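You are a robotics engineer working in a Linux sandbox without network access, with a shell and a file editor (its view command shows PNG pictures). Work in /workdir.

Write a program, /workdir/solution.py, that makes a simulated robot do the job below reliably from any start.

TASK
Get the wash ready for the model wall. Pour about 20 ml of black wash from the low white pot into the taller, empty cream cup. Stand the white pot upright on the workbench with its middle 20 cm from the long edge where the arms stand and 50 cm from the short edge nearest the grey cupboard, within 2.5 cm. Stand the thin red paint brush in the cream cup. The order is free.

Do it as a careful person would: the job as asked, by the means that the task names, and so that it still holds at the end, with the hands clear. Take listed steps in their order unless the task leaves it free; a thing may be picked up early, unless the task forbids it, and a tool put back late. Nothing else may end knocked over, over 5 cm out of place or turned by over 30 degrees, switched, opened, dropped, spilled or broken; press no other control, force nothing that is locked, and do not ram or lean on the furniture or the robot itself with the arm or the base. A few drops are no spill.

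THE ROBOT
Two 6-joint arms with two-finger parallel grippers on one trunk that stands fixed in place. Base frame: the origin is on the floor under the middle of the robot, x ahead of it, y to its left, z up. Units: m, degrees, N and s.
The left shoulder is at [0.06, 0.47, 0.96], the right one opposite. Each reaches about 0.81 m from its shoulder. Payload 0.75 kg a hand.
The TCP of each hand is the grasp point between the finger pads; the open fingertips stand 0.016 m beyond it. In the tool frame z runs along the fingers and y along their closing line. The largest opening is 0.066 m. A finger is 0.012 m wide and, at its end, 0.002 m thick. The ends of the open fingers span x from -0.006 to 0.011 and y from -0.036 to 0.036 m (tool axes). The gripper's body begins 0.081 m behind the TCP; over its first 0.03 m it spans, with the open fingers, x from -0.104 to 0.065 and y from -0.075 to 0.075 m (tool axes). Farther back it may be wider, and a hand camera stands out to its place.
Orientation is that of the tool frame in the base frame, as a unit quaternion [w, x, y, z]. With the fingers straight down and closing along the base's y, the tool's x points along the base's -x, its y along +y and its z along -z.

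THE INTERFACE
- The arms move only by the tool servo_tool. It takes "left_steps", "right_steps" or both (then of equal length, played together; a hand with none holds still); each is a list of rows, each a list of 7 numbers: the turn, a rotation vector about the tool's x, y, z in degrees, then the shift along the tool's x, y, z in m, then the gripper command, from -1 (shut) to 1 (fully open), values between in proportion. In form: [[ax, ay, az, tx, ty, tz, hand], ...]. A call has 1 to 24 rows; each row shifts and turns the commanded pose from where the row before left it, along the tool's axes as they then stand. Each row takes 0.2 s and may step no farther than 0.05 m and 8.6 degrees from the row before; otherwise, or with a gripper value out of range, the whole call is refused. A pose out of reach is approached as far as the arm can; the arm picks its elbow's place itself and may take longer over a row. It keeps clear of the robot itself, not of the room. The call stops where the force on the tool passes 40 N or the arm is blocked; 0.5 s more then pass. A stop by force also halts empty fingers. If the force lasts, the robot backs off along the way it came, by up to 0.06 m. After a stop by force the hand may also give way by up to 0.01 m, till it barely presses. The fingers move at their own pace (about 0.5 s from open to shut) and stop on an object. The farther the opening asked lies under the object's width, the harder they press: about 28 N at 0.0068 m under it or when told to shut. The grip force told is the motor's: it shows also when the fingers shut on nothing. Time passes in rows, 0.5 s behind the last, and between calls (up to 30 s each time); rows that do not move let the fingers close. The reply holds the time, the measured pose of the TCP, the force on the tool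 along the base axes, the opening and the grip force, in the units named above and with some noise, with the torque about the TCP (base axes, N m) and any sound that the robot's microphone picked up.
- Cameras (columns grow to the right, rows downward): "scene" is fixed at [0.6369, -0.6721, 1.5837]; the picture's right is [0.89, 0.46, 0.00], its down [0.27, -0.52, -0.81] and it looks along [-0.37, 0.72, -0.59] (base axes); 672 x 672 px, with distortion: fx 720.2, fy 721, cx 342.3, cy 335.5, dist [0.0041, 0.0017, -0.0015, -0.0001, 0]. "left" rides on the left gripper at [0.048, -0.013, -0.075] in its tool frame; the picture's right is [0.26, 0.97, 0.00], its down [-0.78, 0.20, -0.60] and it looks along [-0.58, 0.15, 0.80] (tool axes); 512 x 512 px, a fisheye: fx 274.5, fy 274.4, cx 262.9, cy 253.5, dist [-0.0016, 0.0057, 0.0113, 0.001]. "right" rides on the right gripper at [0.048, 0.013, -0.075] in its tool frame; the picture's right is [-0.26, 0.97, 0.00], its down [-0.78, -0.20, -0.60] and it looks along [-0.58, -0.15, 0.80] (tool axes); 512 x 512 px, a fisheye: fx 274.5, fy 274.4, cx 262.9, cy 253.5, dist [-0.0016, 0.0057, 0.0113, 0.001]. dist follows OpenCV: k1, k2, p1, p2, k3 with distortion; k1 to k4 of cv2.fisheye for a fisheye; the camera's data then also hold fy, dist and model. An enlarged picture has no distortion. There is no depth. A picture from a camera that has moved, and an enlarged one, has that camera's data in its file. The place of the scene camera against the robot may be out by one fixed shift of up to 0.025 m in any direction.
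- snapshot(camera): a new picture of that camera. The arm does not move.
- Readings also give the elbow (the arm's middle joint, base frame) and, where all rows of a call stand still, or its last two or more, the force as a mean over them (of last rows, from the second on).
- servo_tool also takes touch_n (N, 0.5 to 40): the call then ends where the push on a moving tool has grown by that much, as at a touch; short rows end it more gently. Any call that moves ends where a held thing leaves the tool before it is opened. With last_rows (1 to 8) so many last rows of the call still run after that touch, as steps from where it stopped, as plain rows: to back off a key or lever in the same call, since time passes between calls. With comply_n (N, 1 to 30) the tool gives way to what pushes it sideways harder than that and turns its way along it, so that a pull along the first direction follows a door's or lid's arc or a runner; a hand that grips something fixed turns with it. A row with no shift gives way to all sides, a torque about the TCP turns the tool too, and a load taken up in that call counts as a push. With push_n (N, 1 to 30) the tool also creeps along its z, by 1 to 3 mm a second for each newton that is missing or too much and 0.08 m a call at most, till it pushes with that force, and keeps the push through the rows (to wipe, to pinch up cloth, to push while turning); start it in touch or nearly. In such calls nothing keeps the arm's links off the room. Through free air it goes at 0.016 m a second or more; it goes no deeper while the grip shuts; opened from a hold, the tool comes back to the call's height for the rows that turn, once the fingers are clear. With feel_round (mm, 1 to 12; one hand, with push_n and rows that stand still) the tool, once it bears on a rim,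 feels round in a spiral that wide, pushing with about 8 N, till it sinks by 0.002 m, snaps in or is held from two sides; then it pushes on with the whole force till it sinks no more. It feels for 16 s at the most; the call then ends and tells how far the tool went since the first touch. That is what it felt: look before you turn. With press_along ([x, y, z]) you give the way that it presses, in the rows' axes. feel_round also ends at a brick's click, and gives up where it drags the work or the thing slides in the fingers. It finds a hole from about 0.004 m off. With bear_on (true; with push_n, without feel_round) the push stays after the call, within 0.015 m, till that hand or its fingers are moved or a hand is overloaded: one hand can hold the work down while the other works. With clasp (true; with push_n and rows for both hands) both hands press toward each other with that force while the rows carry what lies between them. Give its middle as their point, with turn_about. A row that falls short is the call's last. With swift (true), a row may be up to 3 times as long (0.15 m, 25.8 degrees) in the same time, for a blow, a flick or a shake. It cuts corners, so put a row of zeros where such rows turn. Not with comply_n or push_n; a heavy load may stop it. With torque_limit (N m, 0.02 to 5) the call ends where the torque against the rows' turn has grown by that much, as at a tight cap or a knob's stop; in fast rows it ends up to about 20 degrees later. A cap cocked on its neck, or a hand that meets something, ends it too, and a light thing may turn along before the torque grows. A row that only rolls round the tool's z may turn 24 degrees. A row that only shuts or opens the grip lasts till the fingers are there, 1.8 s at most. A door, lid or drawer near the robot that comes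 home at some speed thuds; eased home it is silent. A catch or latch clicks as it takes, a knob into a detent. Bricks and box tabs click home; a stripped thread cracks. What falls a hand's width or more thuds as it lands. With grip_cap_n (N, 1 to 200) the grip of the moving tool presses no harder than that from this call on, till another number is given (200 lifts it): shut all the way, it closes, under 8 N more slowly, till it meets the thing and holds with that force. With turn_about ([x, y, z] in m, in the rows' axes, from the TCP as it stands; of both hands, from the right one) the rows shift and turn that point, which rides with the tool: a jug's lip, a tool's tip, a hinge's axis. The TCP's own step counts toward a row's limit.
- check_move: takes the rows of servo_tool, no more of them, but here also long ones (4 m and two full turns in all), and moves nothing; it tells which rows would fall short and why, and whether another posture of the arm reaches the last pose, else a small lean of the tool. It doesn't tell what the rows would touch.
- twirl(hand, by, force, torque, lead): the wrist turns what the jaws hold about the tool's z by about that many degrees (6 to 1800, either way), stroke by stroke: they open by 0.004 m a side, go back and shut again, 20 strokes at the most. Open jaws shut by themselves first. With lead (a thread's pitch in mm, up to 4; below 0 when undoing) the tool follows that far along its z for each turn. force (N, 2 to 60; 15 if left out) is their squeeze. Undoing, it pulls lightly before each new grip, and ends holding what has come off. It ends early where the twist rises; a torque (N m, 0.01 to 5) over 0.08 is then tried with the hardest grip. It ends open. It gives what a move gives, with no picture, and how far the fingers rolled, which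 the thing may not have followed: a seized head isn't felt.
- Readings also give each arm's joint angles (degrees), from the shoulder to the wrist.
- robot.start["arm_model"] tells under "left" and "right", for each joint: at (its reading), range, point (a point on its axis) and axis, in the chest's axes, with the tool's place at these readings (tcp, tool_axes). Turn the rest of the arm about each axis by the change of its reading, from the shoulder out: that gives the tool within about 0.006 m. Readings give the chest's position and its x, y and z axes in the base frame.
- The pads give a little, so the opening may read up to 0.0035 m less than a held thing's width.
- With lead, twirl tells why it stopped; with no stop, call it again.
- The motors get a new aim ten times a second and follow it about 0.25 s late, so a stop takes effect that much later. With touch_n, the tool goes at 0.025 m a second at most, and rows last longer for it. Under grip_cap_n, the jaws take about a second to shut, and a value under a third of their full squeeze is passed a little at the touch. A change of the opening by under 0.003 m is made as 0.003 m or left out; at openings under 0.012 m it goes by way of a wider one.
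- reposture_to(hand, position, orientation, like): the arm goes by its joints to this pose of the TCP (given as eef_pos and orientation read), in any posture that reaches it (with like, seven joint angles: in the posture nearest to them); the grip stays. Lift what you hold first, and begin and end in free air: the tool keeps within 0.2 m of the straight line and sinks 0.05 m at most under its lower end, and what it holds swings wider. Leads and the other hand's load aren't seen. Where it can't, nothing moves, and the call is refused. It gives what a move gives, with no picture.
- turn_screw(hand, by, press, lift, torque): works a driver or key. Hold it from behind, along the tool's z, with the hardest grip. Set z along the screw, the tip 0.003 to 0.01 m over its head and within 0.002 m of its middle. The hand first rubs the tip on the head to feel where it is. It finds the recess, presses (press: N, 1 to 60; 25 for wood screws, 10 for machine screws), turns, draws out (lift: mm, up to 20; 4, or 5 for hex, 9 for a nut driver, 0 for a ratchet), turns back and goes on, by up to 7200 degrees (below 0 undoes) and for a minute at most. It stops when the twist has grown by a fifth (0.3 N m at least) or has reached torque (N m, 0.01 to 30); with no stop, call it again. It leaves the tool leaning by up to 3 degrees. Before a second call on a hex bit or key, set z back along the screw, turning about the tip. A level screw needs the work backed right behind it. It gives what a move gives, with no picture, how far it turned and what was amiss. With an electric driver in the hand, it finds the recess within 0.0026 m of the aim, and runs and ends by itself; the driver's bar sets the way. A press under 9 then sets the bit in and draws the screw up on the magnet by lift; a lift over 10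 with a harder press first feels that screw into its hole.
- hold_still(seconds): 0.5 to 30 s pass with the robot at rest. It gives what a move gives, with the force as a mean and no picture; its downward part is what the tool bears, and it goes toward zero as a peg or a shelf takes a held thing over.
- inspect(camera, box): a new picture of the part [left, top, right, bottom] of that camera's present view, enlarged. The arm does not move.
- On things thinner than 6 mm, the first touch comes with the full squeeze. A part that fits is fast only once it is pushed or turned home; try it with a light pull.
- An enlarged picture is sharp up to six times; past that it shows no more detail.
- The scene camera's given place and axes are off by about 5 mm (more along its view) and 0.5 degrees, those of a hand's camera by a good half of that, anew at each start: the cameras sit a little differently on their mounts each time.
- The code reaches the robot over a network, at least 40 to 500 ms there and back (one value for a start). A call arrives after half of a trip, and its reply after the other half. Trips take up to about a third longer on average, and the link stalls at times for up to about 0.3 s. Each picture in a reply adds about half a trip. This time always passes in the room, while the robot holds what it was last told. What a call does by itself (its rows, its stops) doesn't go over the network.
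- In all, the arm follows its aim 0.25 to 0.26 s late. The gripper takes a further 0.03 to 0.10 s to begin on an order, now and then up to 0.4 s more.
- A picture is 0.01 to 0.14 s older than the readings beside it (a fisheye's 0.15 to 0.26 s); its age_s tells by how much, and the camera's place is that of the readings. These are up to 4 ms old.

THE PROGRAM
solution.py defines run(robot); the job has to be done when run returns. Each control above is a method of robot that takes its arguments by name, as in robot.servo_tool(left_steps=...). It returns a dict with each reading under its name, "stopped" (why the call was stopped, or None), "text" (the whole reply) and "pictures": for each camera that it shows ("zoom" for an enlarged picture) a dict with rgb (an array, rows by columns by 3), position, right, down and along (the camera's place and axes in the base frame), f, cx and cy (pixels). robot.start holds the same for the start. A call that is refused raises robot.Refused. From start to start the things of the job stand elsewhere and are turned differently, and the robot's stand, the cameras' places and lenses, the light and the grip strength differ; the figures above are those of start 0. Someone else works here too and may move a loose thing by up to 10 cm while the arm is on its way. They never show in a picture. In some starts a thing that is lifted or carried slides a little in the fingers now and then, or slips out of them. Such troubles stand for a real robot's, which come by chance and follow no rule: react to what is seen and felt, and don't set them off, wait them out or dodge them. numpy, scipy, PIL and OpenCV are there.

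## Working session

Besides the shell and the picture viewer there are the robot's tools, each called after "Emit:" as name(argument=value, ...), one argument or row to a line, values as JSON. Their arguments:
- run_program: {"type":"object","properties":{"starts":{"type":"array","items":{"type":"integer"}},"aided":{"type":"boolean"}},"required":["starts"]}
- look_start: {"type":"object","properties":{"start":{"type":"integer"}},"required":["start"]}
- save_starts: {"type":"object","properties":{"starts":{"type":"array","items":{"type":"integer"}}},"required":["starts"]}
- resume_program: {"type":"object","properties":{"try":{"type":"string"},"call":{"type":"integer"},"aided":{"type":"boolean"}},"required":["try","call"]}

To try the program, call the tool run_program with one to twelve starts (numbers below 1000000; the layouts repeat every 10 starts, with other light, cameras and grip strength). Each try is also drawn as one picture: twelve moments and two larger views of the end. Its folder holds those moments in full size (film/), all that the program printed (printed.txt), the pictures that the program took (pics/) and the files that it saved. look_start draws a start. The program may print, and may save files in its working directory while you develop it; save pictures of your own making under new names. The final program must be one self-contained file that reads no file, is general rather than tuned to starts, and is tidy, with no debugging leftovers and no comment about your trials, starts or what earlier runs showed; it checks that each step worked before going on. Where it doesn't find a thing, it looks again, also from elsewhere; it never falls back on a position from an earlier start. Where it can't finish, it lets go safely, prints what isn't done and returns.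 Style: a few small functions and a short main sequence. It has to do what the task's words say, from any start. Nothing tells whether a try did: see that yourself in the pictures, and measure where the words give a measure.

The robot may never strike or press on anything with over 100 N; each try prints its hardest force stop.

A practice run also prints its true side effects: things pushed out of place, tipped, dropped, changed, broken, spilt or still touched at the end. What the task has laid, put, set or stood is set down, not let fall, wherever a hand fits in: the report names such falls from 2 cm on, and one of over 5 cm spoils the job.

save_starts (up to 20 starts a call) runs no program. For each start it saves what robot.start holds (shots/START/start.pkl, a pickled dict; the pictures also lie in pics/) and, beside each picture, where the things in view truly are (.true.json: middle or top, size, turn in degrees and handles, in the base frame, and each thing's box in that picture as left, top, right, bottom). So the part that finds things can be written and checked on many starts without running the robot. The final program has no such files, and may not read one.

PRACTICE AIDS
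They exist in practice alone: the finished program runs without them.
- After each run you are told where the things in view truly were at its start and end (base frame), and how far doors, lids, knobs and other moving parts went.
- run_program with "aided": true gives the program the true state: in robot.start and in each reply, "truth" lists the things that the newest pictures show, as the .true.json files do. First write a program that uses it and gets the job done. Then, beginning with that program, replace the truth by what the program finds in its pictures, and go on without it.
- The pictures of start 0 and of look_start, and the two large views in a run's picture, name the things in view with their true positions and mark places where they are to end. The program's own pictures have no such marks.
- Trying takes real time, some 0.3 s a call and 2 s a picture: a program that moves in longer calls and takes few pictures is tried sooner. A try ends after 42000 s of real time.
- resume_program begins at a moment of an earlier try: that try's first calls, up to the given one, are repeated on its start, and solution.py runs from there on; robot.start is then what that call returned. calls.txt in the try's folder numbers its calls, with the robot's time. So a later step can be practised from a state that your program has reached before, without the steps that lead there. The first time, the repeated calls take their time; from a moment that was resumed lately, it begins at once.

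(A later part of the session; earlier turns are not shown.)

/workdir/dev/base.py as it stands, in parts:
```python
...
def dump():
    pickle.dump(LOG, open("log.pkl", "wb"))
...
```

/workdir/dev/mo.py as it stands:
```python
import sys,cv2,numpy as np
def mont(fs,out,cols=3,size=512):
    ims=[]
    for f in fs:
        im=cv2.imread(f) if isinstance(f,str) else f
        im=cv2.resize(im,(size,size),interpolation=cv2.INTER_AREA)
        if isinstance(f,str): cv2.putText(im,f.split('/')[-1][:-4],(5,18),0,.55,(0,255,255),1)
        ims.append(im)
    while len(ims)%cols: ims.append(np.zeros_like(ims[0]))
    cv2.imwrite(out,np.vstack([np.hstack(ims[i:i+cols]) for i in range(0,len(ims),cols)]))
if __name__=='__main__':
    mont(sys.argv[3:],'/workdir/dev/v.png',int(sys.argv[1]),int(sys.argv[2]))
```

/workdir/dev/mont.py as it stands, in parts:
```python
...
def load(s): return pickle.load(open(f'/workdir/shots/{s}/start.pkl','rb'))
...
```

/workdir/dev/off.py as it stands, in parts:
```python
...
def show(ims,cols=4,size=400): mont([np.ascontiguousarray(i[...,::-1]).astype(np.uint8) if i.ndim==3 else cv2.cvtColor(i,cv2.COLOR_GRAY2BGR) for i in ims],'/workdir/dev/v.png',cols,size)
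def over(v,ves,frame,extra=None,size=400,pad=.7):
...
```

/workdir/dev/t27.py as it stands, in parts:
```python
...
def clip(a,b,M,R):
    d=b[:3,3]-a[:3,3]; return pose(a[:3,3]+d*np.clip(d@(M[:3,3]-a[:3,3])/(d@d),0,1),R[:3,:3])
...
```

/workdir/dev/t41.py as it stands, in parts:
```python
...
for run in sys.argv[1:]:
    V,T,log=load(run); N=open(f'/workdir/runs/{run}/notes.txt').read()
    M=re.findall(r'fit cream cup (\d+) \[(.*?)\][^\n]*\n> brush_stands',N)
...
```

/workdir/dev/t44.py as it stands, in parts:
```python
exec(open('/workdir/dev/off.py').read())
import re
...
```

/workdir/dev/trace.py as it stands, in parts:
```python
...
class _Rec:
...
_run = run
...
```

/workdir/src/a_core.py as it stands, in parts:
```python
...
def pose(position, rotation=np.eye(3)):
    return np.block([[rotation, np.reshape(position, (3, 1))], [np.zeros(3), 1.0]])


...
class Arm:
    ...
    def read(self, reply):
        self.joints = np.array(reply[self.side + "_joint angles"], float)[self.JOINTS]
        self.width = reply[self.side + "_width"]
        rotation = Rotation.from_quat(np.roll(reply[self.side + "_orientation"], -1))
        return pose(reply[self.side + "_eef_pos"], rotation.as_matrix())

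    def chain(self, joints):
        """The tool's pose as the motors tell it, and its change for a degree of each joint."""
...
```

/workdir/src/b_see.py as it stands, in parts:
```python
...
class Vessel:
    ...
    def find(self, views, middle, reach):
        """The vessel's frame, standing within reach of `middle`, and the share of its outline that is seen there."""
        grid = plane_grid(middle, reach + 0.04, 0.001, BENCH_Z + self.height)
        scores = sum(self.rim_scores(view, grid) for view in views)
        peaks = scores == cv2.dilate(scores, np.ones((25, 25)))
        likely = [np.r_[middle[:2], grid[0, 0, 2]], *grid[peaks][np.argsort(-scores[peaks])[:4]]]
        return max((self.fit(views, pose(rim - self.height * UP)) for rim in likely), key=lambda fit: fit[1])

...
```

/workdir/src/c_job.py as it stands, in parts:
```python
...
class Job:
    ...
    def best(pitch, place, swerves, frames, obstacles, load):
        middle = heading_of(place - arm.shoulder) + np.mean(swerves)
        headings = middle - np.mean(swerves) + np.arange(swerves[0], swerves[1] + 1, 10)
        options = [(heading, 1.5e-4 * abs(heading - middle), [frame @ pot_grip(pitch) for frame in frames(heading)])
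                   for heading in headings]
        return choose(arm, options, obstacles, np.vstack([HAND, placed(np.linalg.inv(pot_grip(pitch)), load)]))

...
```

```bash
cd /workdir && for n in 80 81 82 83 84 86 87 88 89; do echo "== $n"; tac runs/028_start$n/notes.txt | sed '/< track_brush/q' | tac | head -8 | cut -c1-210; done
```

```text
== 80
< track_brush 0.3s (array([0.3632, 0.2316, 0.8604]), array([ 0.005 ,  0.    ,  0.0005,  0.    , -0.0196,  0.    ]))
 mv 181 right 366.9 [0.361 0.225 0.998] err [-0.9 -0.5 -4.4] [-0.6  0.2 -0.1] q [  62.   54.   53.  133.   24. -142.] dq [ 0.1 -0.1  0.6  0.3 -0.2 -0.4] w 0.0063
 mv 182 right 367.8 [0.361 0.225 0.998] err [-0.8 -0.5 -4.7] [-0.4 -0.1 -0.1] q [  62.   54.   53.  134.   24. -143.] dq [ 0.1  0.   0.6  0.8  0.  -1.1] w 0.0063
 mv 183 right 368.6 [0.361 0.226 1.005] err [-0.7  0.7  2.4] [ 0.2 -0.1  0.3] q [  62.   54.   52.  132.   24. -141.] dq [-0.   0.  -0.4 -0.7  0.1  0.7] w 0.0063
 mv 184 right 369.6 [0.362 0.225 0.998] err [ 0.5 -0.9 -4.8] [-0.6  0.2 -0.2] q [  62.   54.   53.  133.   24. -142.] dq [-0.   0.   0.5  0.3 -0.2 -0.4] w 0.0063
 mv 185 right 374.5 [0.401 0.217 0.966] err [-1.2  0.4 -0.2] [ 0.1 -0.2  0. ] q [  58.   61.   47.  129.   27. -108.] dq [ 0.1  0.   0.1  0.7  0.2 -0.8] w 0.0063
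 mv 188 right 382.3 [0.39  0.165 1.053] err [  1.3   2.1 -12. ] [-0.6  0.6  0.1] q [  56.   41.   67.  124.   28. -104.] dq [-0.   1.2 -0.4 -0.1  0.2  0.2] w 0.0504
 mv 189 right 387.0 [ 0.277 -0.398  1.146] err [-3.3  2.   6. ] [-0.5 -1.5  0.3] q [-21. -36. 117.  45.  93. -84.] dq [ 0.2 -1.2 -0.4  0.1  0.1 -0.1] w 0.0504
== 81
< track_brush 0.2s (array([0.4209, 0.2001, 0.859 ]), array([-0.0041,  0.    , -0.0022,  0.    , -0.0115, -0.    ]))
 mv 159 right 339.9 [0.421 0.195 0.993] err [ 0.8 -1.8 -6.8] [-0.8 -0.4 -0.2] q [  57.   52.   51.  105.   19. -106.] dq [-0.1 -0.   0.9  0.5 -0.2 -1.3] w 0.0061
 mv 160 right 340.9 [0.421 0.195 0.998] err [ 1.1 -1.  -2.1] [-0.1  0.1 -0.3] q [  57.   52.   51.  106.   19. -106.] dq [-0.1 -0.   0.4  0.9 -0.1 -0.9] w 0.0061
 mv 161 right 341.8 [0.421 0.196 0.998] err [ 1.3 -0.2 -1.5] [-0.   0.2 -0.2] q [  57.   52.   50.  105.   19. -105.] dq [-0.1  0.2 -0.1  0.  -0.1  0.2] w 0.0061
 mv 162 right 346.8 [0.459 0.187 0.964] err [0.3 0.8 0.3] [ 0.1 -0.3  0.1] q [ 53.  59.  44. 104.  23. -75.] dq [-0.   0.3 -0.6 -0.3  0.   0.2] w 0.0061
 mv 165 right 354.9 [0.448 0.131 1.064] err [ 1.9 -1.9 -6.3] [-0.3  0.4 -0.7] q [ 51.  39.  63.  98.  24. -69.] dq [-0.1 -0.   0.9  1.3 -0.5 -1.1] w 0.0502
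 mv 166 right 359.7 [ 0.275 -0.399  1.143] err [-4.7  0.7  3.1] [-0.6 -1.1 -0. ] q [-25. -39. 121.  52.  93. -84.] dq [-0.4 -1.4  0.1 -0.1  0.3 -0.2] w 0.0502
 mv 167 left 361.9 [0.381 0.273 1.12 ] err [ 3.6  2.9 -1.6] [-0.1  0.5  0.3] q [ 20. -13.  98.  22.  72. -45.] dq [-0.9  0.6 -0.3  0.5  0.3 -0.5] w 0.0661
== 82
< track_brush 0.3s (array([0.4421, 0.1794, 0.8602]), array([-0.0013, -0.    , -0.0082,  0.    ,  0.0021,  0.    ]))
 mv 166 right 342.8 [0.438 0.18  0.987] err [-2.6  1.5 -7.2] [-0.2  0.2  0.3] q [  65.   51.   54. -109.   19.  109.] dq [ 0.2  0.5  0.3 -1.5  0.1  1.6] w 0.0064
 mv 167 right 344.1 [0.44  0.179 0.996] err [-0.2  1.1  1.7] [ 0.3 -0.2  0.2] q [  65.   51.   54. -108.   18.  107.] dq [ 0.   0.1 -0.3 -0.5 -0.1  0.4] w 0.0064
 mv 168 right 349.3 [0.464 0.151 0.959] err [-1.2  0.4  0.4] [-0.3 -0.   0.2] q [  61.   50.   62. -129.   19.  159.] dq [ 0.1 -0.2  0.1  0.2 -0.2 -0.4] w 0.0064
 mv 171 right 357.5 [0.417 0.117 1.07 ] err [-10.1   4.7   3.6] [ 0.4 -0.4  1.2] q [  64.   31.   75. -116.   17.  145.] dq [ 0.8 -0.5  0.4 -2.  -0.1  1.8] w 0.0504
 mv 173 right 365.8 [ 0.273 -0.397  1.146] err [-6.7  2.3  6.3] [-1.7 -2.3  0.2] q [-23. -40. 120.  48.  92. -86.] dq [ 0.3 -2.3 -0.2 -0.7 -0.2 -0.2] w 0.0504
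 mv 174 left 367.8 [0.414 0.245 1.121] err [ 3.8  1.4 -1.5] [ 0.2 -0.1  0.3] q [ 21.  -5.  90.  26.  70. -42.] dq [-0.3  0.5 -0.3 -0.1 -0.2 -0.2] w 0.0659
 mv 176 left 371.9 [0.371 0.192 1.124] err [-0.1  0.2  1.3] [-0.4  0.4 -0.3] q [ 49.  -6.  89. -16.  71.  40.] dq [-0.4 -0.1 -0.2  0.9  0.  -0.8] w 0.0659
== 83
< track_brush 0.2s (array([0.3471, 0.1744, 0.8596]), array([ 0.0007, -0.    ,  0.0024, -0.    , -0.0153, -0.    ]))
 mv 158 right 317.0 [0.347 0.175 0.999] err [-0.8 -0.9 -5.7] [-0.1  0.4  0.1] q [  70.   40.   74. -141.   23.  147.] dq [ 0.   0.2  0.6 -1.   0.3  1.4] w 0.0061
 mv 159 right 317.9 [0.348 0.175 0.997] err [ 0.  -0.7 -7.6] [-0.8  0.6  0.2] q [  70.   41.   74. -140.   22.  145.] dq [-0.1  0.3  0.3  0.1 -0.5  0.1] w 0.0061
 mv 160 right 318.7 [0.349 0.175 1.   ] err [ 0.6 -0.1 -4. ] [-0.4 -0.1  0.1] q [  70.   41.   74. -141.   23.  146.] dq [-0.1  0.3  0.1 -0.6 -0.   0.4] w 0.0061
 mv 161 right 319.6 [0.346 0.176 1.   ] err [-2.   0.9 -3.9] [-0.4 -0.2  0.2] q [  70.   41.   74. -140.   23.  145.] dq [ 0.2  0.3  0.1 -0.1  0.2 -0.1] w 0.0061
 mv 162 right 324.4 [0.311 0.2   0.966] err [-0.6  1.7 -1.2] [-0.2 -0.2 -0.3] q [  74.   46.   71. -136.   28.  112.] dq [ 0.2  0.4 -0.7  1.3  0.2 -1.5] w 0.0061
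 mv 165 right 332.0 [0.281 0.155 1.067] err [-0.9  2.2 -6.8] [-0.4 -0.2 -0.1] q [  76.   28.   82. -121.   25.   97.] dq [ 0.2  0.8 -0.1 -0.4  0.5  0.2] w 0.0502
 mv 167 right 340.0 [ 0.275 -0.398  1.142] err [-5.   1.2  1.9] [-0.9 -1.2 -0.1] q [-23. -37. 119.  48.  94. -81.] dq [ 0.1 -1.6  0.4 -0.4 -0.2 -0.1] w 0.0502
== 84
< track_brush 0.3s (array([0.3887, 0.1775, 0.8598]), array([-0.0004, -0.    , -0.0025,  0.    , -0.0172, -0.    ]))
 mv 159 right 324.1 [0.386 0.179 0.993] err [-2.4  1.2 -6.4] [-0.6  0.5  0.2] q [  69.   45.   65. -121.   23.  125.] dq [ 0.2  0.4  0.   0.8 -0.3 -0.6] w 0.0061
 mv 160 right 325.0 [0.388 0.177 0.999] err [-0.4 -0.8 -1. ] [-0.  0.  0.] q [  68.   44.   66. -122.   23.  126.] dq [-0.  -0.1  0.4 -0.6  0.1  0.7] w 0.0061
 mv 161 right 329.9 [0.358 0.203 0.96 ] err [-0.4 -0.1 -2.9] [-0.2  0.4  0. ] q [  72.   50.   61. -120.   26.   95.] dq [ 0.   0.1  0.1  0.5 -0.2 -0.2] w 0.0061
 mv 164 right 338.3 [0.318 0.163 1.071] err [-4.1  1.7  0.7] [-0.1  0.5  0.7] q [  75.   32.   74. -106.   26.   81.] dq [ 0.2 -0.2 -0.1  1.1 -0.8 -0.8] w 0.0501
 mv 166 right 346.1 [ 0.269 -0.395  1.143] err [-10.7   4.5   2.7] [-1.2 -1.3 -0.3] q [-23. -40. 120.  48.  93. -83.] dq [ 0.5 -3.1  0.8 -0.7 -0.1  0.8] w 0.0501
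 mv 167 left 348.2 [0.363 0.25  1.121] err [ 4.2  2.7 -1.3] [-0.2  0.5  0.4] q [ 23. -14.  99.  26.  71. -44.] dq [-0.9  0.6 -0.3  0.6  0.3 -0.4] w 0.066
 mv 169 left 352.3 [0.318 0.198 1.128] err [ 2.7 -1.4  5.2] [-1.1 -0.6 -0.5] q [ 56. -14.  98. -18.  70.  43.] dq [-0.5 -0.2 -0.4  0.5 -0.9 -0.8] w 0.066
== 86
< track_brush 0.2s (array([0.4252, 0.1735, 0.8595]), array([-0.0071, -0.    , -0.002 ,  0.    ,  0.0012, -0.    ]))
 mv 193 right 375.2 [0.422 0.168 0.998] err [-1.7  0.7 -3.4] [-0.1  0.3  0.3] q [  55.   46.   62.  117.   21. -121.] dq [ 0.1  0.2  0.2  0.4  0.3 -0.3] w 0.0061
 mv 194 right 376.0 [0.423 0.166 0.995] err [-0.5 -0.5 -5.7] [-0.5  0.2  0.1] q [  55.   46.   62.  117.   21. -121.] dq [-0.   0.2  0.4  0.1  0.1 -0.2] w 0.0061
 mv 195 right 376.9 [0.423 0.167 0.997] err [-0.4 -0.1 -4.4] [-0.5  0.2  0.1] q [  55.   46.   62.  116.   21. -120.] dq [-0.   0.2  0.1 -0.8 -0.   0.7] w 0.0061
 mv 196 right 377.7 [0.424 0.167 1.   ] err [ 0.6 -0.1 -1.3] [-0.   0.1 -0.2] q [  55.   46.   62.  117.   21. -121.] dq [-0.   0.1 -0.   0.3 -0.1 -0.2] w 0.0061
 mv 197 right 382.6 [0.462 0.158 0.966] err [0.1 2.5 1.6] [ 0.1 -0.1  0.2] q [ 51.  52.  56. 115.  25. -90.] dq [ 0.1  0.4 -1.1 -1.  -0.1  1. ] w 0.0061
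 mv 200 right 390.1 [0.451 0.104 1.066] err [ 2.6  1.2 -5.8] [-0.2  0.1 -0.7] q [ 48.  34.  70. 104.  25. -79.] dq [ 0.1  0.6 -0.2  0.8 -0.7 -0.7] w 0.05
 mv 201 right 394.5 [ 0.277 -0.396  1.147] err [-3.   3.9  7. ] [-0.2 -1.3 -0.3] q [-26. -38. 121.  55.  93. -89.] dq [ 0.5 -1.4 -0.3  0.4 -0.3  0.9] w 0.05
== 87
< track_brush 0.2s (array([0.3837, 0.1303, 0.8597]), array([ 0.0005, -0.    ,  0.0038, -0.    , -0.0226, -0.    ]))
 mv 188 right 364.2 [0.384 0.13  1.   ] err [-0.8 -1.  -5.4] [-0.2  0.4  0.1] q [  66.   36.   83. -150.   26.  148.] dq [-0.   0.2  0.6 -0.7  0.2  1. ] w 0.0063
 mv 189 right 365.0 [0.385 0.131 1.002] err [-0.1 -0.7 -4.2] [-0.2  0.2  0.2] q [  66.   36.   83. -150.   26.  148.] dq [-0.1  0.2  0.4 -1.   0.   1. ] w 0.0063
 mv 190 right 365.9 [0.381 0.133 1.006] err [-3.4  1.2  0.7] [-0.3 -0.1  0.6] q [  66.   35.   83. -150.   25.  147.] dq [ 0.2 -0.2  0.2 -0.6 -0.4  0.2] w 0.0063
 mv 191 right 366.9 [0.385 0.132 1.005] err [ 0.5  0.5 -0.9] [-0.3 -0.1 -0. ] q [  66.   36.   82. -149.   25.  146.] dq [-0.   0.2 -0.2  0.3 -0.2 -0.5] w 0.0063
 mv 192 right 371.7 [0.343 0.16  0.966] err [-7.3  2.7 -2.1] [0.1 0.3 0.4] q [  71.   41.   81. -145.   30.  115.] dq [0.7 0.1 0.1 0.3 0.2 0.2] w 0.0063
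 mv 195 right 379.4 [0.311 0.115 1.076] err [-6.2  1.8  1.1] [ 0.1 -0.1  0.6] q [  73.   22.   91. -130.   26.   98.] dq [ 0.6 -0.2  0.2 -0.3  0.   0.2] w 0.0504
 mv 197 right 387.4 [ 0.273 -0.396  1.143] err [-7.   3.5  2.6] [-1.1 -1.4 -0.1] q [-22. -38. 120.  47.  93. -88.] dq [ 0.5 -2.3  0.6 -0.5 -0.4  0.3] w 0.0504
== 88
< track_brush 0.2s (array([0.3997, 0.2213, 0.8606]), array([ 0.0031, -0.    , -0.0059,  0.    , -0.0073,  0.    ]))
 mv 183 right 363.1 [0.398 0.213 0.992] err [ 0.5 -0.3 -5.2] [-0.6  0.1  0. ] q [  60.   56.   50.  132.   21. -139.] dq [-0.1  0.3  0.1 -0.7 -0.1  0.5] w 0.0063
 mv 184 right 364.0 [0.397 0.214 0.992] err [-0.4 -0.1 -4.7] [-0.4  0.2  0.3] q [  60.   56.   50.  132.   22. -139.] dq [-0.1  0.3  0.1 -0.9  0.2  0.9] w 0.0063
 mv 185 right 364.8 [0.399 0.213 0.994] err [ 1.3 -0.4 -3.2] [-0.2  0.2 -0.2] q [  60.   56.   50.  133.   22. -140.] dq [-0.1  0.3  0.   0.3 -0.  -0.2] w 0.0063
 mv 186 right 365.7 [0.397 0.214 0.996] err [-0.6  0.5 -1. ] [-0.1  0.1 -0.1] q [  60.   56.   50.  133.   21. -140.] dq [ 0.1  0.1  0.   0.4 -0.2 -0.3] w 0.0063
 mv 187 right 370.6 [0.435 0.202 0.956] err [ 1.1 -1.2 -4.5] [-0.6  0.1 -0.3] q [  56.   62.   45.  128.   24. -105.] dq [-0.1  0.   0.5  0.1 -0.2 -0.3] w 0.0063
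 mv 190 right 378.3 [0.421 0.148 1.06 ] err [ 1.9 -2.  -0. ] [-0.2 -0.  -0.4] q [  54.   40.   66.  125.   26. -103.] dq [-0.1 -0.3  0.4  0.4 -0.3 -0.5] w 0.0503
 mv 191 right 382.8 [ 0.273 -0.396  1.149] err [-7.   3.2  9. ] [-0.9 -1.9  0.5] q [-21. -37. 117.  46.  93. -84.] dq [ 0.2 -1.9 -0.7 -0.1  0.6  0.1] w 0.0503
== 89
< track_brush 0.2s (array([0.4084, 0.1219, 0.8614]), array([ 0.0027, -0.    , -0.0001,  0.    , -0.0266,  0.    ]))
 mv 161 right 357.2 [0.404 0.129 0.998] err [-6.4  4.2 -5.1] [-0.6  0.1  0.6] q [  64.   38.   79. -140.   27.  147.] dq [ 0.7  0.4 -0.1  0.5 -0.1 -0.7] w 0.0062
 mv 162 right 358.3 [0.409 0.124 0.998] err [-1.5 -0.1 -5.5] [-0.3  0.  -0. ] q [  63.   38.   79. -141.   27.  148.] dq [ 0.2  0.3  0.4 -0.3  0.5  0.3] w 0.0062
 mv 163 right 359.4 [0.411 0.124 1.004] err [0.3 0.1 0.2] [0.1 0.1 0. ] q [  63.   38.   79. -141.   27.  148.] dq [-0.   0.  -0.1  0.  -0.1  0.1] w 0.0062
 mv 164 right 364.8 [0.368 0.156 0.965] err [-10.4   6.   -1.9] [-0.2  0.3  1.2] q [  68.   43.   77. -138.   31.  116.] dq [ 0.9  0.2 -0.2 -0.1 -0.4  0.2] w 0.0062
 mv 167 right 373.4 [0.34  0.11  1.076] err [-3.2  1.8  3.2] [-0.1  0.   0.5] q [  70.   24.   87. -122.   26.   99.] dq [ 0.3 -0.2 -0.4  1.  -0.5 -1.1] w 0.0502
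 mv 169 right 381.9 [ 0.275 -0.398  1.147] err [-5.1  1.3  6.6] [-1.5 -1.4 -0.5] q [-25. -37. 119.  51.  95. -84.] dq [ 0.3 -1.8 -0.7 -0.9 -0.1  0.9] w 0.0502
 mv 170 left 384.1 [0.374 0.206 1.123] err [ 3.   2.  -1.4] [-0.3  0.4  0.6] q [ 31.  -8.  92.  20.  68. -47.] dq [-0.6  0.2  0.1  0.4 -0.1  0. ] w 0.066
```

```bash
cd /workdir && mkdir -p dev/src_v4 && cp src/*.py dev/src_v4/ && cat > dev/t45.py <<'E'
import sys,os,pickle,glob,inspect as _ins
run_=sys.argv[1]
os.makedirs('/tmp/rp'+run_,exist_ok=True); os.chdir('/tmp/rp'+run_)
for _f in sorted(glob.glob('/workdir/dev/src_v4/*.py'))+['/workdir/dev/trace.py']: exec(compile(open(_f).read(),_f,'exec'))
time.sleep=lambda s:None
log=sum((pickle.load(open(f,'rb')) for f in sorted(glob.glob(f'/workdir/runs/{run_}/log*.pkl'))),[])
class Fake:
    class Refused(Exception): pass
    def __init__(s,log): s.log=log; s.i=0; s.start=log[0][2]
    def __getattr__(s,n):
        def c(**k):
            s.i+=1; assert s.log[s.i][0]==n,(s.i,n,s.log[s.i][0]); return s.log[s.i][2]
        return c
D=[]; f0=Arm.follow
def f1(self,path,**o):
    ok=f0(self,path,**o); st=[f.function for f in _ins.stack(0)[1:7]]
    lead=self.lead[0]+(self.lead[1]-self.lead[0])*(self.running+1)/2
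    if ok: D.append(dict(side=self.side,st=st,run=self.running.copy(),ideal=lead+path[-1]-self.joints,lead=lead,n=len(path),q=self.joints.copy(),J=self.chain(self.joints)[1],last=path[-1]-path[-2] if len(path)>1 else 0*lead))
    return ok
Arm.follow=f1
try: _run(_Rec(Fake(log)))
except AssertionError as e: print('diverged',e)
pickle.dump(D,open(f'/workdir/dev/lead_{run_}.pkl','wb')); print(run_,len(D))
E
export OMP_NUM_THREADS=1; (for n in 80 81 82 83 84; do python3 dev/t45.py 028_start$n; done > /tmp/a.txt 2>&1 &  for n in 85 86 87 88 89; do python3 dev/t45.py 028_start$n; done > /tmp/b.txt 2>&1; wait); cat /tmp/a.txt /tmp/b.txt | grep -v "^cup\|^pot\|^stand"
```

```text
Not done: standing the brush in the cup.
028_start85 102
```

```bash
cd /workdir && ls dev/lead_*; grep -c diverged /tmp/a.txt /tmp/b.txt; cat > dev/t46.py <<'E'
import pickle,glob,numpy as np
np.set_printoptions(suppress=True,precision=2,linewidth=200)
LEAD = np.array([[-0.35, -1.7, -1.1, -0.3, -0.45, -0.3], [0.35, 0.0, 0.45, 0.3, 0.35, 0.3]])
R=[pickle.load(open(f,'rb')) for f in sorted(glob.glob('/workdir/dev/lead_*'))]
def kind(d):
    if 'park' in d['st'] and 'swing' in d['st']: return 'park'
    if 'swing' in d['st']: return 'swing'
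    return 'fix' if d['n']==1 else 'move'
for side in ('left','right'):
  for k in ('park','swing','move','fix'):
    for s in (-1,1):
        m=[];sd=[]
        for j in range(6):
            x=[d['ideal'][j] for D in R for d in D if d['side']==side and kind(d)==k and d['run'][j]==s]
            m.append(np.mean(x) if x else np.nan); sd.append(np.std(x) if x else np.nan)
        print(side,k,s,np.array(m),np.array(sd))
def sim(g,decay=0):
    E={'left':[],'right':[]}
    for D in R:
        L={'left':LEAD.copy(),'right':LEAD.copy()}
        for d in D:
            l=L[d['side']]; lead=l[0]+(l[1]-l[0])*(d['run']+1)/2; e=d['ideal']-lead
            if kind(d)=='move': E[d['side']].append(1000*np.linalg.norm(d['J'][:3]@e))
            l+=np.array([d['run']==-1,d['run']==1])*g[kind(d)]*e
            if kind(d) in('swing','park'): l+=decay*(LEAD-l)
            l[:]=np.clip(l,LEAD-1.5,LEAD+1.5)
    return {s:np.r_[np.mean(e),np.percentile(e,[90,99])] for s,e in E.items()}
for g in [(.3,.3,.3,.8),(0,.3,.3,.8),(0,0,.3,.8),(.1,.1,.3,.8),(0,0,.5,.8),(0,0,.3,.5),(0,0,.3,.3),(0,0,.3,0),(0,0,0,0)]:
    for dec in (0,.5,1): print(g,dec,sim(dict(zip(('park','swing','move','fix'),g)),dec))
E
python3 dev/t46.py
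```

```text
dev/lead_028_start80.pkl
dev/lead_028_start81.pkl
dev/lead_028_start82.pkl
dev/lead_028_start83.pkl
dev/lead_028_start84.pkl
dev/lead_028_start85.pkl
dev/lead_028_start86.pkl
dev/lead_028_start87.pkl
dev/lead_028_start88.pkl
dev/lead_028_start89.pkl
/tmp/a.txt:0
/tmp/b.txt:0
left park -1 [-0.21 -1.1  -0.96   nan -0.98 -0.2 ] [0.57 0.48 0.2   nan 0.2  0.4 ]
left park 1 [-0.2  -0.07  0.24  0.6   0.46 -0.02] [0.   0.47 0.28 0.42 0.24 0.  ]
left swing -1 [ 0.07 -1.93 -0.58 -0.64 -0.43 -0.1 ] [0.29 0.35 0.5  0.46 0.35 0.31]
left swing 1 [ 0.6   0.14  0.42 -0.21  0.14  0.57] [0.46 0.43 0.41 0.42 0.29 0.45]
left move -1 [-0.17 -2.15 -0.54 -0.39 -0.41 -0.12] [0.12 0.41 0.42 0.28 0.26 0.23]
left move 1 [ 0.18  0.33  0.41 -0.02  0.16  0.21] [0.12 0.24 0.33 0.31 0.31 0.27]
left fix -1 [-0.15 -2.24 -0.66 -0.32 -0.5  -0.1 ] [0.12 0.26 0.34 0.35 0.25 0.18]
left fix 1 [ 0.13  0.31  0.49 -0.07  0.13  0.21] [0.09 0.23 0.34 0.2  0.26 0.25]
right park -1 [ 0.38 -1.03 -0.84 -0.5  -1.    0.14] [1.04 0.38 0.36 0.73 0.66 0.75]
right park 1 [ 1.24  0.2   0.23  0.06 -0.05  0.78] [1.06 0.38 0.34 0.67 0.66 0.78]
right swing -1 [-0.06 -1.62 -0.66 -0.33 -0.3  -0.37] [0.27 0.44 0.48 0.57 0.3  0.47]
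right swing 1 [0.31 0.22 0.34 0.42 0.19 0.53] [0.31 0.56 0.3  0.5  0.35 0.34]
right move -1 [ 0.03 -2.12 -0.9  -0.3  -0.41  0.18] [0.27 0.79 0.38 0.62 0.36 0.54]
right move 1 [ 0.3   0.03  0.28 -0.17  0.36  0.41] [0.16 0.49 0.38 0.62 0.23 0.57]
right fix -1 [ 0.07 -2.33 -0.91 -0.41 -0.43  0.15] [0.21 0.67 0.35 0.55 0.34 0.47]
right fix 1 [ 0.32  0.38  0.33 -0.11  0.27  0.39] [0.11 0.5  0.28 0.53 0.23 0.54]
(0.3, 0.3, 0.3, 0.8) 0 {'left': array([ 2.87,  6.43, 10.97]), 'right': array([ 4.  ,  7.86, 12.12])}
(0.3, 0.3, 0.3, 0.8) 0.5 {'left': array([ 2.96,  6.36, 10.38]), 'right': array([ 3.51,  7.03, 10.42])}
(0.3, 0.3, 0.3, 0.8) 1 {'left': array([ 3.09,  6.46, 10.66]), 'right': array([ 3.64,  7.7 , 10.82])}
(0, 0.3, 0.3, 0.8) 0 {'left': array([ 2.62,  5.86, 10.38]), 'right': array([ 3.5 ,  7.03, 12.01])}
(0, 0.3, 0.3, 0.8) 0.5 {'left': array([ 2.96,  6.27, 10.38]), 'right': array([ 3.48,  7.07, 10.43])}
(0, 0.3, 0.3, 0.8) 1 {'left': array([ 3.09,  6.46, 10.66]), 'right': array([ 3.64,  7.7 , 10.82])}
(0, 0, 0.3, 0.8) 0 {'left': array([ 3.07,  6.46, 10.66]), 'right': array([ 3.75,  7.86, 13.08])}
(0, 0, 0.3, 0.8) 0.5 {'left': array([ 3.08,  6.46, 10.66]), 'right': array([ 3.67,  7.74, 11.72])}
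(0, 0, 0.3, 0.8) 1 {'left': array([ 3.09,  6.46, 10.66]), 'right': array([ 3.64,  7.7 , 10.82])}
(0.1, 0.1, 0.3, 0.8) 0 {'left': array([ 2.78,  6.33, 10.39]), 'right': array([ 3.8 ,  7.98, 12.64])}
(0.1, 0.1, 0.3, 0.8) 0.5 {'left': array([ 3.03,  6.32, 10.61]), 'right': array([ 3.61,  7.43, 11.16])}
(0.1, 0.1, 0.3, 0.8) 1 {'left': array([ 3.09,  6.46, 10.66]), 'right': array([ 3.64,  7.7 , 10.82])}
(0, 0, 0.5, 0.8) 0 {'left': array([ 2.94,  5.91, 10.27]), 'right': array([ 3.48,  7.69, 12.12])}
(0, 0, 0.5, 0.8) 0.5 {'left': array([ 2.96,  5.96, 10.27]), 'right': array([ 3.47,  7.7 , 11.33])}
(0, 0, 0.5, 0.8) 1 {'left': array([ 2.96,  5.96, 10.27]), 'right': array([ 3.48,  7.71, 10.82])}
(0, 0, 0.3, 0.5) 0 {'left': array([ 3.03,  6.35, 10.67]), 'right': array([ 3.77,  8.44, 13.06])}
(0, 0, 0.3, 0.5) 0.5 {'left': array([ 3.05,  6.41, 10.67]), 'right': array([ 3.72,  7.88, 11.7 ])}
(0, 0, 0.3, 0.5) 1 {'left': array([ 3.05,  6.41, 10.67]), 'right': array([ 3.69,  7.89, 10.82])}
(0, 0, 0.3, 0.3) 0 {'left': array([ 3.05,  6.4 , 10.7 ]), 'right': array([ 3.86,  8.89, 13.15])}
(0, 0, 0.3, 0.3) 0.5 {'left': array([ 3.06,  6.44, 10.7 ]), 'right': array([ 3.84,  8.34, 11.73])}
(0, 0, 0.3, 0.3) 1 {'left': array([ 3.07,  6.44, 10.7 ]), 'right': array([ 3.8 ,  7.82, 11.96])}
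(0, 0, 0.3, 0) 0 {'left': array([ 3.28,  6.75, 11.67]), 'right': array([ 4.45, 11.24, 15.15])}
(0, 0, 0.3, 0) 0.5 {'left': array([ 3.3 ,  6.75, 11.67]), 'right': array([ 4.52, 10.6 , 16.2 ])}
(0, 0, 0.3, 0) 1 {'left': array([ 3.3 ,  6.8 , 11.67]), 'right': array([ 4.56,  9.89, 17.28])}
(0, 0, 0, 0) 0 {'left': array([ 5.21,  8.69, 11.99]), 'right': array([ 5.17, 10.57, 17.04])}
(0, 0, 0, 0) 0.5 {'left': array([ 5.21,  8.69, 11.99]), 'right': array([ 5.17, 10.57, 17.04])}
(0, 0, 0, 0) 1 {'left': array([ 5.21,  8.69, 11.99]), 'right': array([ 5.17, 10.57, 17.04])}
```

```bash
cd /workdir && cat > dev/t47.py <<'E'
s=open('/workdir/dev/t46.py').read(); exec(s[:s.index("for side in")]); exec(s[s.index("def sim"):s.index("for g in")])
for L_ in ([[-0.35, -1.7, -1.1, -0.3, -0.45, -0.3], [0.35, 0.0, 0.45, 0.3, 0.35, 0.3]],[[-0.15, -2.1, -0.7, -0.35, -0.4, -0.15], [0.2, 0.25, 0.4, 0.1, 0.25, 0.3]]):
  LEAD=np.array(L_)
  for g in [(.3,.3,.3,.8),(0,.3,.3,.8),(0,.3,.5,.8),(0,.2,.5,.6),(0,.3,.6,.6),(0,0,.5,.6),(.3,.3,.5,.6),(.5,.5,.5,.5),(0,.5,.5,.5)]:
    for dec in (0,.3): print(g,dec,sim(dict(zip(('park','swing','move','fix'),g)),dec))
  print()
E
python3 dev/t47.py
```

```text
(0.3, 0.3, 0.3, 0.8) 0 {'left': array([ 2.87,  6.43, 10.97]), 'right': array([ 4.  ,  7.86, 12.12])}
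(0.3, 0.3, 0.3, 0.8) 0.3 {'left': array([ 2.88,  6.47, 10.38]), 'right': array([ 3.54,  7.13, 10.63])}
(0, 0.3, 0.3, 0.8) 0 {'left': array([ 2.62,  5.86, 10.38]), 'right': array([ 3.5 ,  7.03, 12.01])}
(0, 0.3, 0.3, 0.8) 0.3 {'left': array([ 2.85,  6.23, 10.38]), 'right': array([ 3.43,  7.09, 10.66])}
(0, 0.3, 0.5, 0.8) 0 {'left': array([ 2.61,  5.51, 10.15]), 'right': array([ 3.26,  7.18, 11.76])}
(0, 0.3, 0.5, 0.8) 0.3 {'left': array([ 2.78,  5.69, 10.15]), 'right': array([ 3.25,  7.37, 10.81])}
(0, 0.2, 0.5, 0.6) 0 {'left': array([ 2.57,  5.32, 10.63]), 'right': array([ 3.33,  7.47, 11.94])}
(0, 0.2, 0.5, 0.6) 0.3 {'left': array([ 2.78,  5.55, 10.63]), 'right': array([ 3.32,  7.91, 11.17])}
(0, 0.3, 0.6, 0.6) 0 {'left': array([ 2.58,  5.25, 10.43]), 'right': array([ 3.19,  7.01, 11.66])}
(0, 0.3, 0.6, 0.6) 0.3 {'left': array([ 2.73,  5.48, 10.43]), 'right': array([ 3.2 ,  7.33, 10.85])}
(0, 0, 0.5, 0.6) 0 {'left': array([ 2.91,  5.79, 10.63]), 'right': array([ 3.47,  8.1 , 12.16])}
(0, 0, 0.5, 0.6) 0.3 {'left': array([ 2.92,  5.79, 10.63]), 'right': array([ 3.46,  8.17, 12.37])}
(0.3, 0.3, 0.5, 0.6) 0 {'left': array([ 2.79,  5.95, 11.77]), 'right': array([ 3.79,  8.1 , 11.85])}
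(0.3, 0.3, 0.5, 0.6) 0.3 {'left': array([ 2.77,  5.64, 10.63]), 'right': array([ 3.4 ,  7.71, 10.76])}
(0.5, 0.5, 0.5, 0.5) 0 {'left': array([ 2.91,  6.2 , 11.9 ]), 'right': array([ 3.85,  8.71, 10.32])}
(0.5, 0.5, 0.5, 0.5) 0.3 {'left': array([ 2.73,  5.53, 11.09]), 'right': array([ 3.37,  6.99, 10.23])}
(0, 0.5, 0.5, 0.5) 0 {'left': array([ 2.56,  5.39, 10.87]), 'right': array([ 3.18,  6.31, 10.55])}
(0, 0.5, 0.5, 0.5) 0.3 {'left': array([ 2.67,  5.53, 10.87]), 'right': array([ 3.19,  6.23, 10.3 ])}

(0.3, 0.3, 0.3, 0.8) 0 {'left': array([ 2.85,  6.38, 10.7 ]), 'right': array([ 3.96,  7.8 , 12.12])}
(0.3, 0.3, 0.3, 0.8) 0.3 {'left': array([ 2.59,  5.65, 10.34]), 'right': array([ 3.59,  7.48, 11.69])}
(0, 0.3, 0.3, 0.8) 0 {'left': array([ 2.6 ,  5.78, 10.37]), 'right': array([ 3.4 ,  6.95, 11.95])}
(0, 0.3, 0.3, 0.8) 0.3 {'left': array([ 2.57,  5.47, 10.26]), 'right': array([ 3.48,  7.59, 11.68])}
(0, 0.3, 0.5, 0.8) 0 {'left': array([ 2.59,  5.49, 10.15]), 'right': array([ 3.17,  7.17, 11.73])}
(0, 0.3, 0.5, 0.8) 0.3 {'left': array([ 2.54,  5.34, 10.14]), 'right': array([ 3.25,  7.51, 11.58])}
(0, 0.2, 0.5, 0.6) 0 {'left': array([ 2.53,  5.26, 10.63]), 'right': array([ 3.21,  7.54, 11.78])}
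(0, 0.2, 0.5, 0.6) 0.3 {'left': array([ 2.5 ,  5.26, 10.62]), 'right': array([ 3.31,  8.05, 12.  ])}
(0, 0.3, 0.6, 0.6) 0 {'left': array([ 2.56,  5.14, 10.43]), 'right': array([ 3.09,  6.98, 11.62])}
(0, 0.3, 0.6, 0.6) 0.3 {'left': array([ 2.5 ,  5.14, 10.43]), 'right': array([ 3.16,  8.16, 11.54])}
(0, 0, 0.5, 0.6) 0 {'left': array([ 2.52,  5.14, 10.62]), 'right': array([ 3.38,  8.22, 12.07])}
(0, 0, 0.5, 0.6) 0.3 {'left': array([ 2.53,  5.14, 10.62]), 'right': array([ 3.47,  8.23, 12.06])}
(0.3, 0.3, 0.5, 0.6) 0 {'left': array([ 2.77,  5.74, 11.3 ]), 'right': array([ 3.74,  8.07, 11.82])}
(0.3, 0.3, 0.5, 0.6) 0.3 {'left': array([ 2.52,  5.49, 10.63]), 'right': array([ 3.38,  8.1 , 11.58])}
(0.5, 0.5, 0.5, 0.5) 0 {'left': array([ 2.91,  6.2 , 11.9 ]), 'right': array([ 3.84,  8.55, 10.32])}
(0.5, 0.5, 0.5, 0.5) 0.3 {'left': array([ 2.52,  5.49, 10.87]), 'right': array([ 3.36,  6.89, 10.95])}
(0, 0.5, 0.5, 0.5) 0 {'left': array([ 2.56,  5.38, 10.87]), 'right': array([ 3.1 ,  6.29, 10.35])}
(0, 0.5, 0.5, 0.5) 0.3 {'left': array([ 2.47,  5.23, 10.87]), 'right': array([ 3.14,  7.04, 10.97])}
```

```bash
cd /workdir && python3 - <<'E'
import re,glob
for d in sorted(glob.glob('runs/02[2-8]_start*')):
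    try: N=open(d+'/notes.txt').read()
    except: continue
    out=[]
    for m in re.finditer(r'> track_brush\n(.*?)(< track_brush|TROUBLE)',N,re.S):
        f=re.findall(r'fit cream cup (\d+) \[.*?\] ([\d.]+)',m[1]); best={}
        for i,s in f: best[i]=max(best.get(i,0),float(s))
        out.append((m[1].count('> find_brush'),list(best.values())))
    b=re.findall(r'fit cream cup \d+ \[.*?\] ([\d.]+)\n> brush_stands',N)
    if b: print(d[5:],out,b)
E
```

```text
024_start60 [(1, [0.98]), (1, [0.96])] ['0.57', '0.67']
024_start61 [(1, [0.98]), (1, [0.99])] ['0.9', '0.89', '0.92']
024_start62 [(1, [0.9]), (1, [0.92])] ['0.66', '0.64', '0.71']
024_start63 [(1, [0.99]), (1, [0.93])] ['0.62', '0.6']
024_start64 [(1, [1.0]), (1, [0.98])] ['0.73', '0.75', '0.72', '0.88']
024_start65 [(1, [0.96]), (1, [0.86])] ['0.62', '0.64', '0.67']
024_start66 [] ['0.98', '0.98', '0.97', '0.99']
024_start67 [(1, [0.97])] ['0.93', '0.89']
024_start68 [(0, []), (4, [0.63, 0.59, 0.63, 0.93]), (4, [0.61, 0.59, 0.7, 0.94])] ['0.62', '0.61', '0.62', '0.59']
024_start69 [(1, [0.96]), (1, [0.96])] ['0.73', '0.72', '0.74', '0.72']
025_start70 [(1, [0.98]), (1, [0.98])] ['0.77', '0.7', '0.73']
025_start71 [(1, [0.96]), (1, [0.96])] ['0.82', '0.87']
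025_start72 [(1, [0.84]), (1, [0.84])] ['0.71', '0.63']
025_start73 [(1, [0.97]), (1, [0.96])] ['0.62']
025_start74 [(1, [1.0]), (1, [0.95])] ['0.7', '0.65']
025_start75 [(1, [0.96]), (1, [0.89])] ['0.74']
025_start76 [(1, [0.98]), (1, [0.96])] ['1.0', '0.98']
025_start77 [(1, [0.83]), (1, [0.95])] ['0.87', '0.88']
025_start79 [(1, [0.96]), (1, [0.95])] ['0.66']
028_start80 [(1, [1.0]), (1, [1.0])] ['0.69', '0.68', '0.69']
028_start81 [(1, [0.98]), (1, [0.95])] ['0.89', '0.93']
028_start82 [(1, [0.85]), (1, [0.82])] ['0.73', '0.73']
028_start83 [(1, [0.99]), (1, [0.96])] ['0.61', '0.61']
028_start84 [(1, [1.0]), (1, [0.94])] ['0.7', '0.67']
028_start85 [] ['0.66', '0.65', '0.69', '0.64']
028_start86 [(1, [0.98]), (1, [0.99])] ['0.99', '0.99', '0.98']
028_start87 [(1, [0.96]), (1, [0.91])] ['0.98', '0.97', '0.96']
028_start89 [(1, [0.94]), (1, [0.96])] ['0.64', '0.6']
```

```bash
cd /workdir && cat > dev/t48.py <<'E'
exec(open('/workdir/dev/off.py').read())
import re
ims=[]
for run in sys.argv[1:]:
    V,T,log=load(run); N=open(f'/workdir/runs/{run}/notes.txt').read()
    c=np.array(re.findall(r"< inspect .*?'cream cup', .*?array\(\[(.*?)\]",N)[-1].split(','),float)
    views=[v for v in V if not v.zoomed][-2:]
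    f,s=CUP.find(views,c,0.11); print(run,c,f[:3,3],s,[CUP.fit([v],pose(c))[1] for v in views],[1000*(CUP.fit([v],pose(c))[0][:3,3]-c) for v in views])
    ims+=[over(v,CUP,f,size=300,pad=1.3) for v in views]
show(ims,4,300)
E
OMP_NUM_THREADS=1 python3 dev/t48.py 028_start80 028_start83 028_start88 028_start89
```

```text
028_start80 [0.3792 0.2276 0.8596] [0.3795 0.2277 0.8599] 0.6804863 [np.float32(0.9622837), np.float32(0.9834221)] [array([ 1.118 , -0.4492,  1.1828]), array([-0.1093,  0.3222, -0.1385])]
028_start83 [0.3433 0.1747 0.8595] [0.3453 0.1752 0.861 ] 0.61601305 [np.float32(0.95118815), np.float32(0.9917412)] [array([ 0.1714,  2.0519, -0.9242]), array([2.4705, 0.2139, 1.2197])]
028_start88 [0.4082 0.2174 0.8602] [0.4089 0.2179 0.8605] 0.51879776 [np.float32(0.95999974), np.float32(0.9814813)] [array([-1.1109,  2.1715,  0.1586]), array([0.4401, 0.1752, 1.5286])]
028_start89 [0.3954 0.1303 0.8611] [0.3947 0.133  0.8597] 0.61166596 [np.float32(0.943814), np.float32(0.9695952)] [array([-1.6421,  4.2884,  0.1542]), array([-1.1428,  2.3201,  1.4428])]
```

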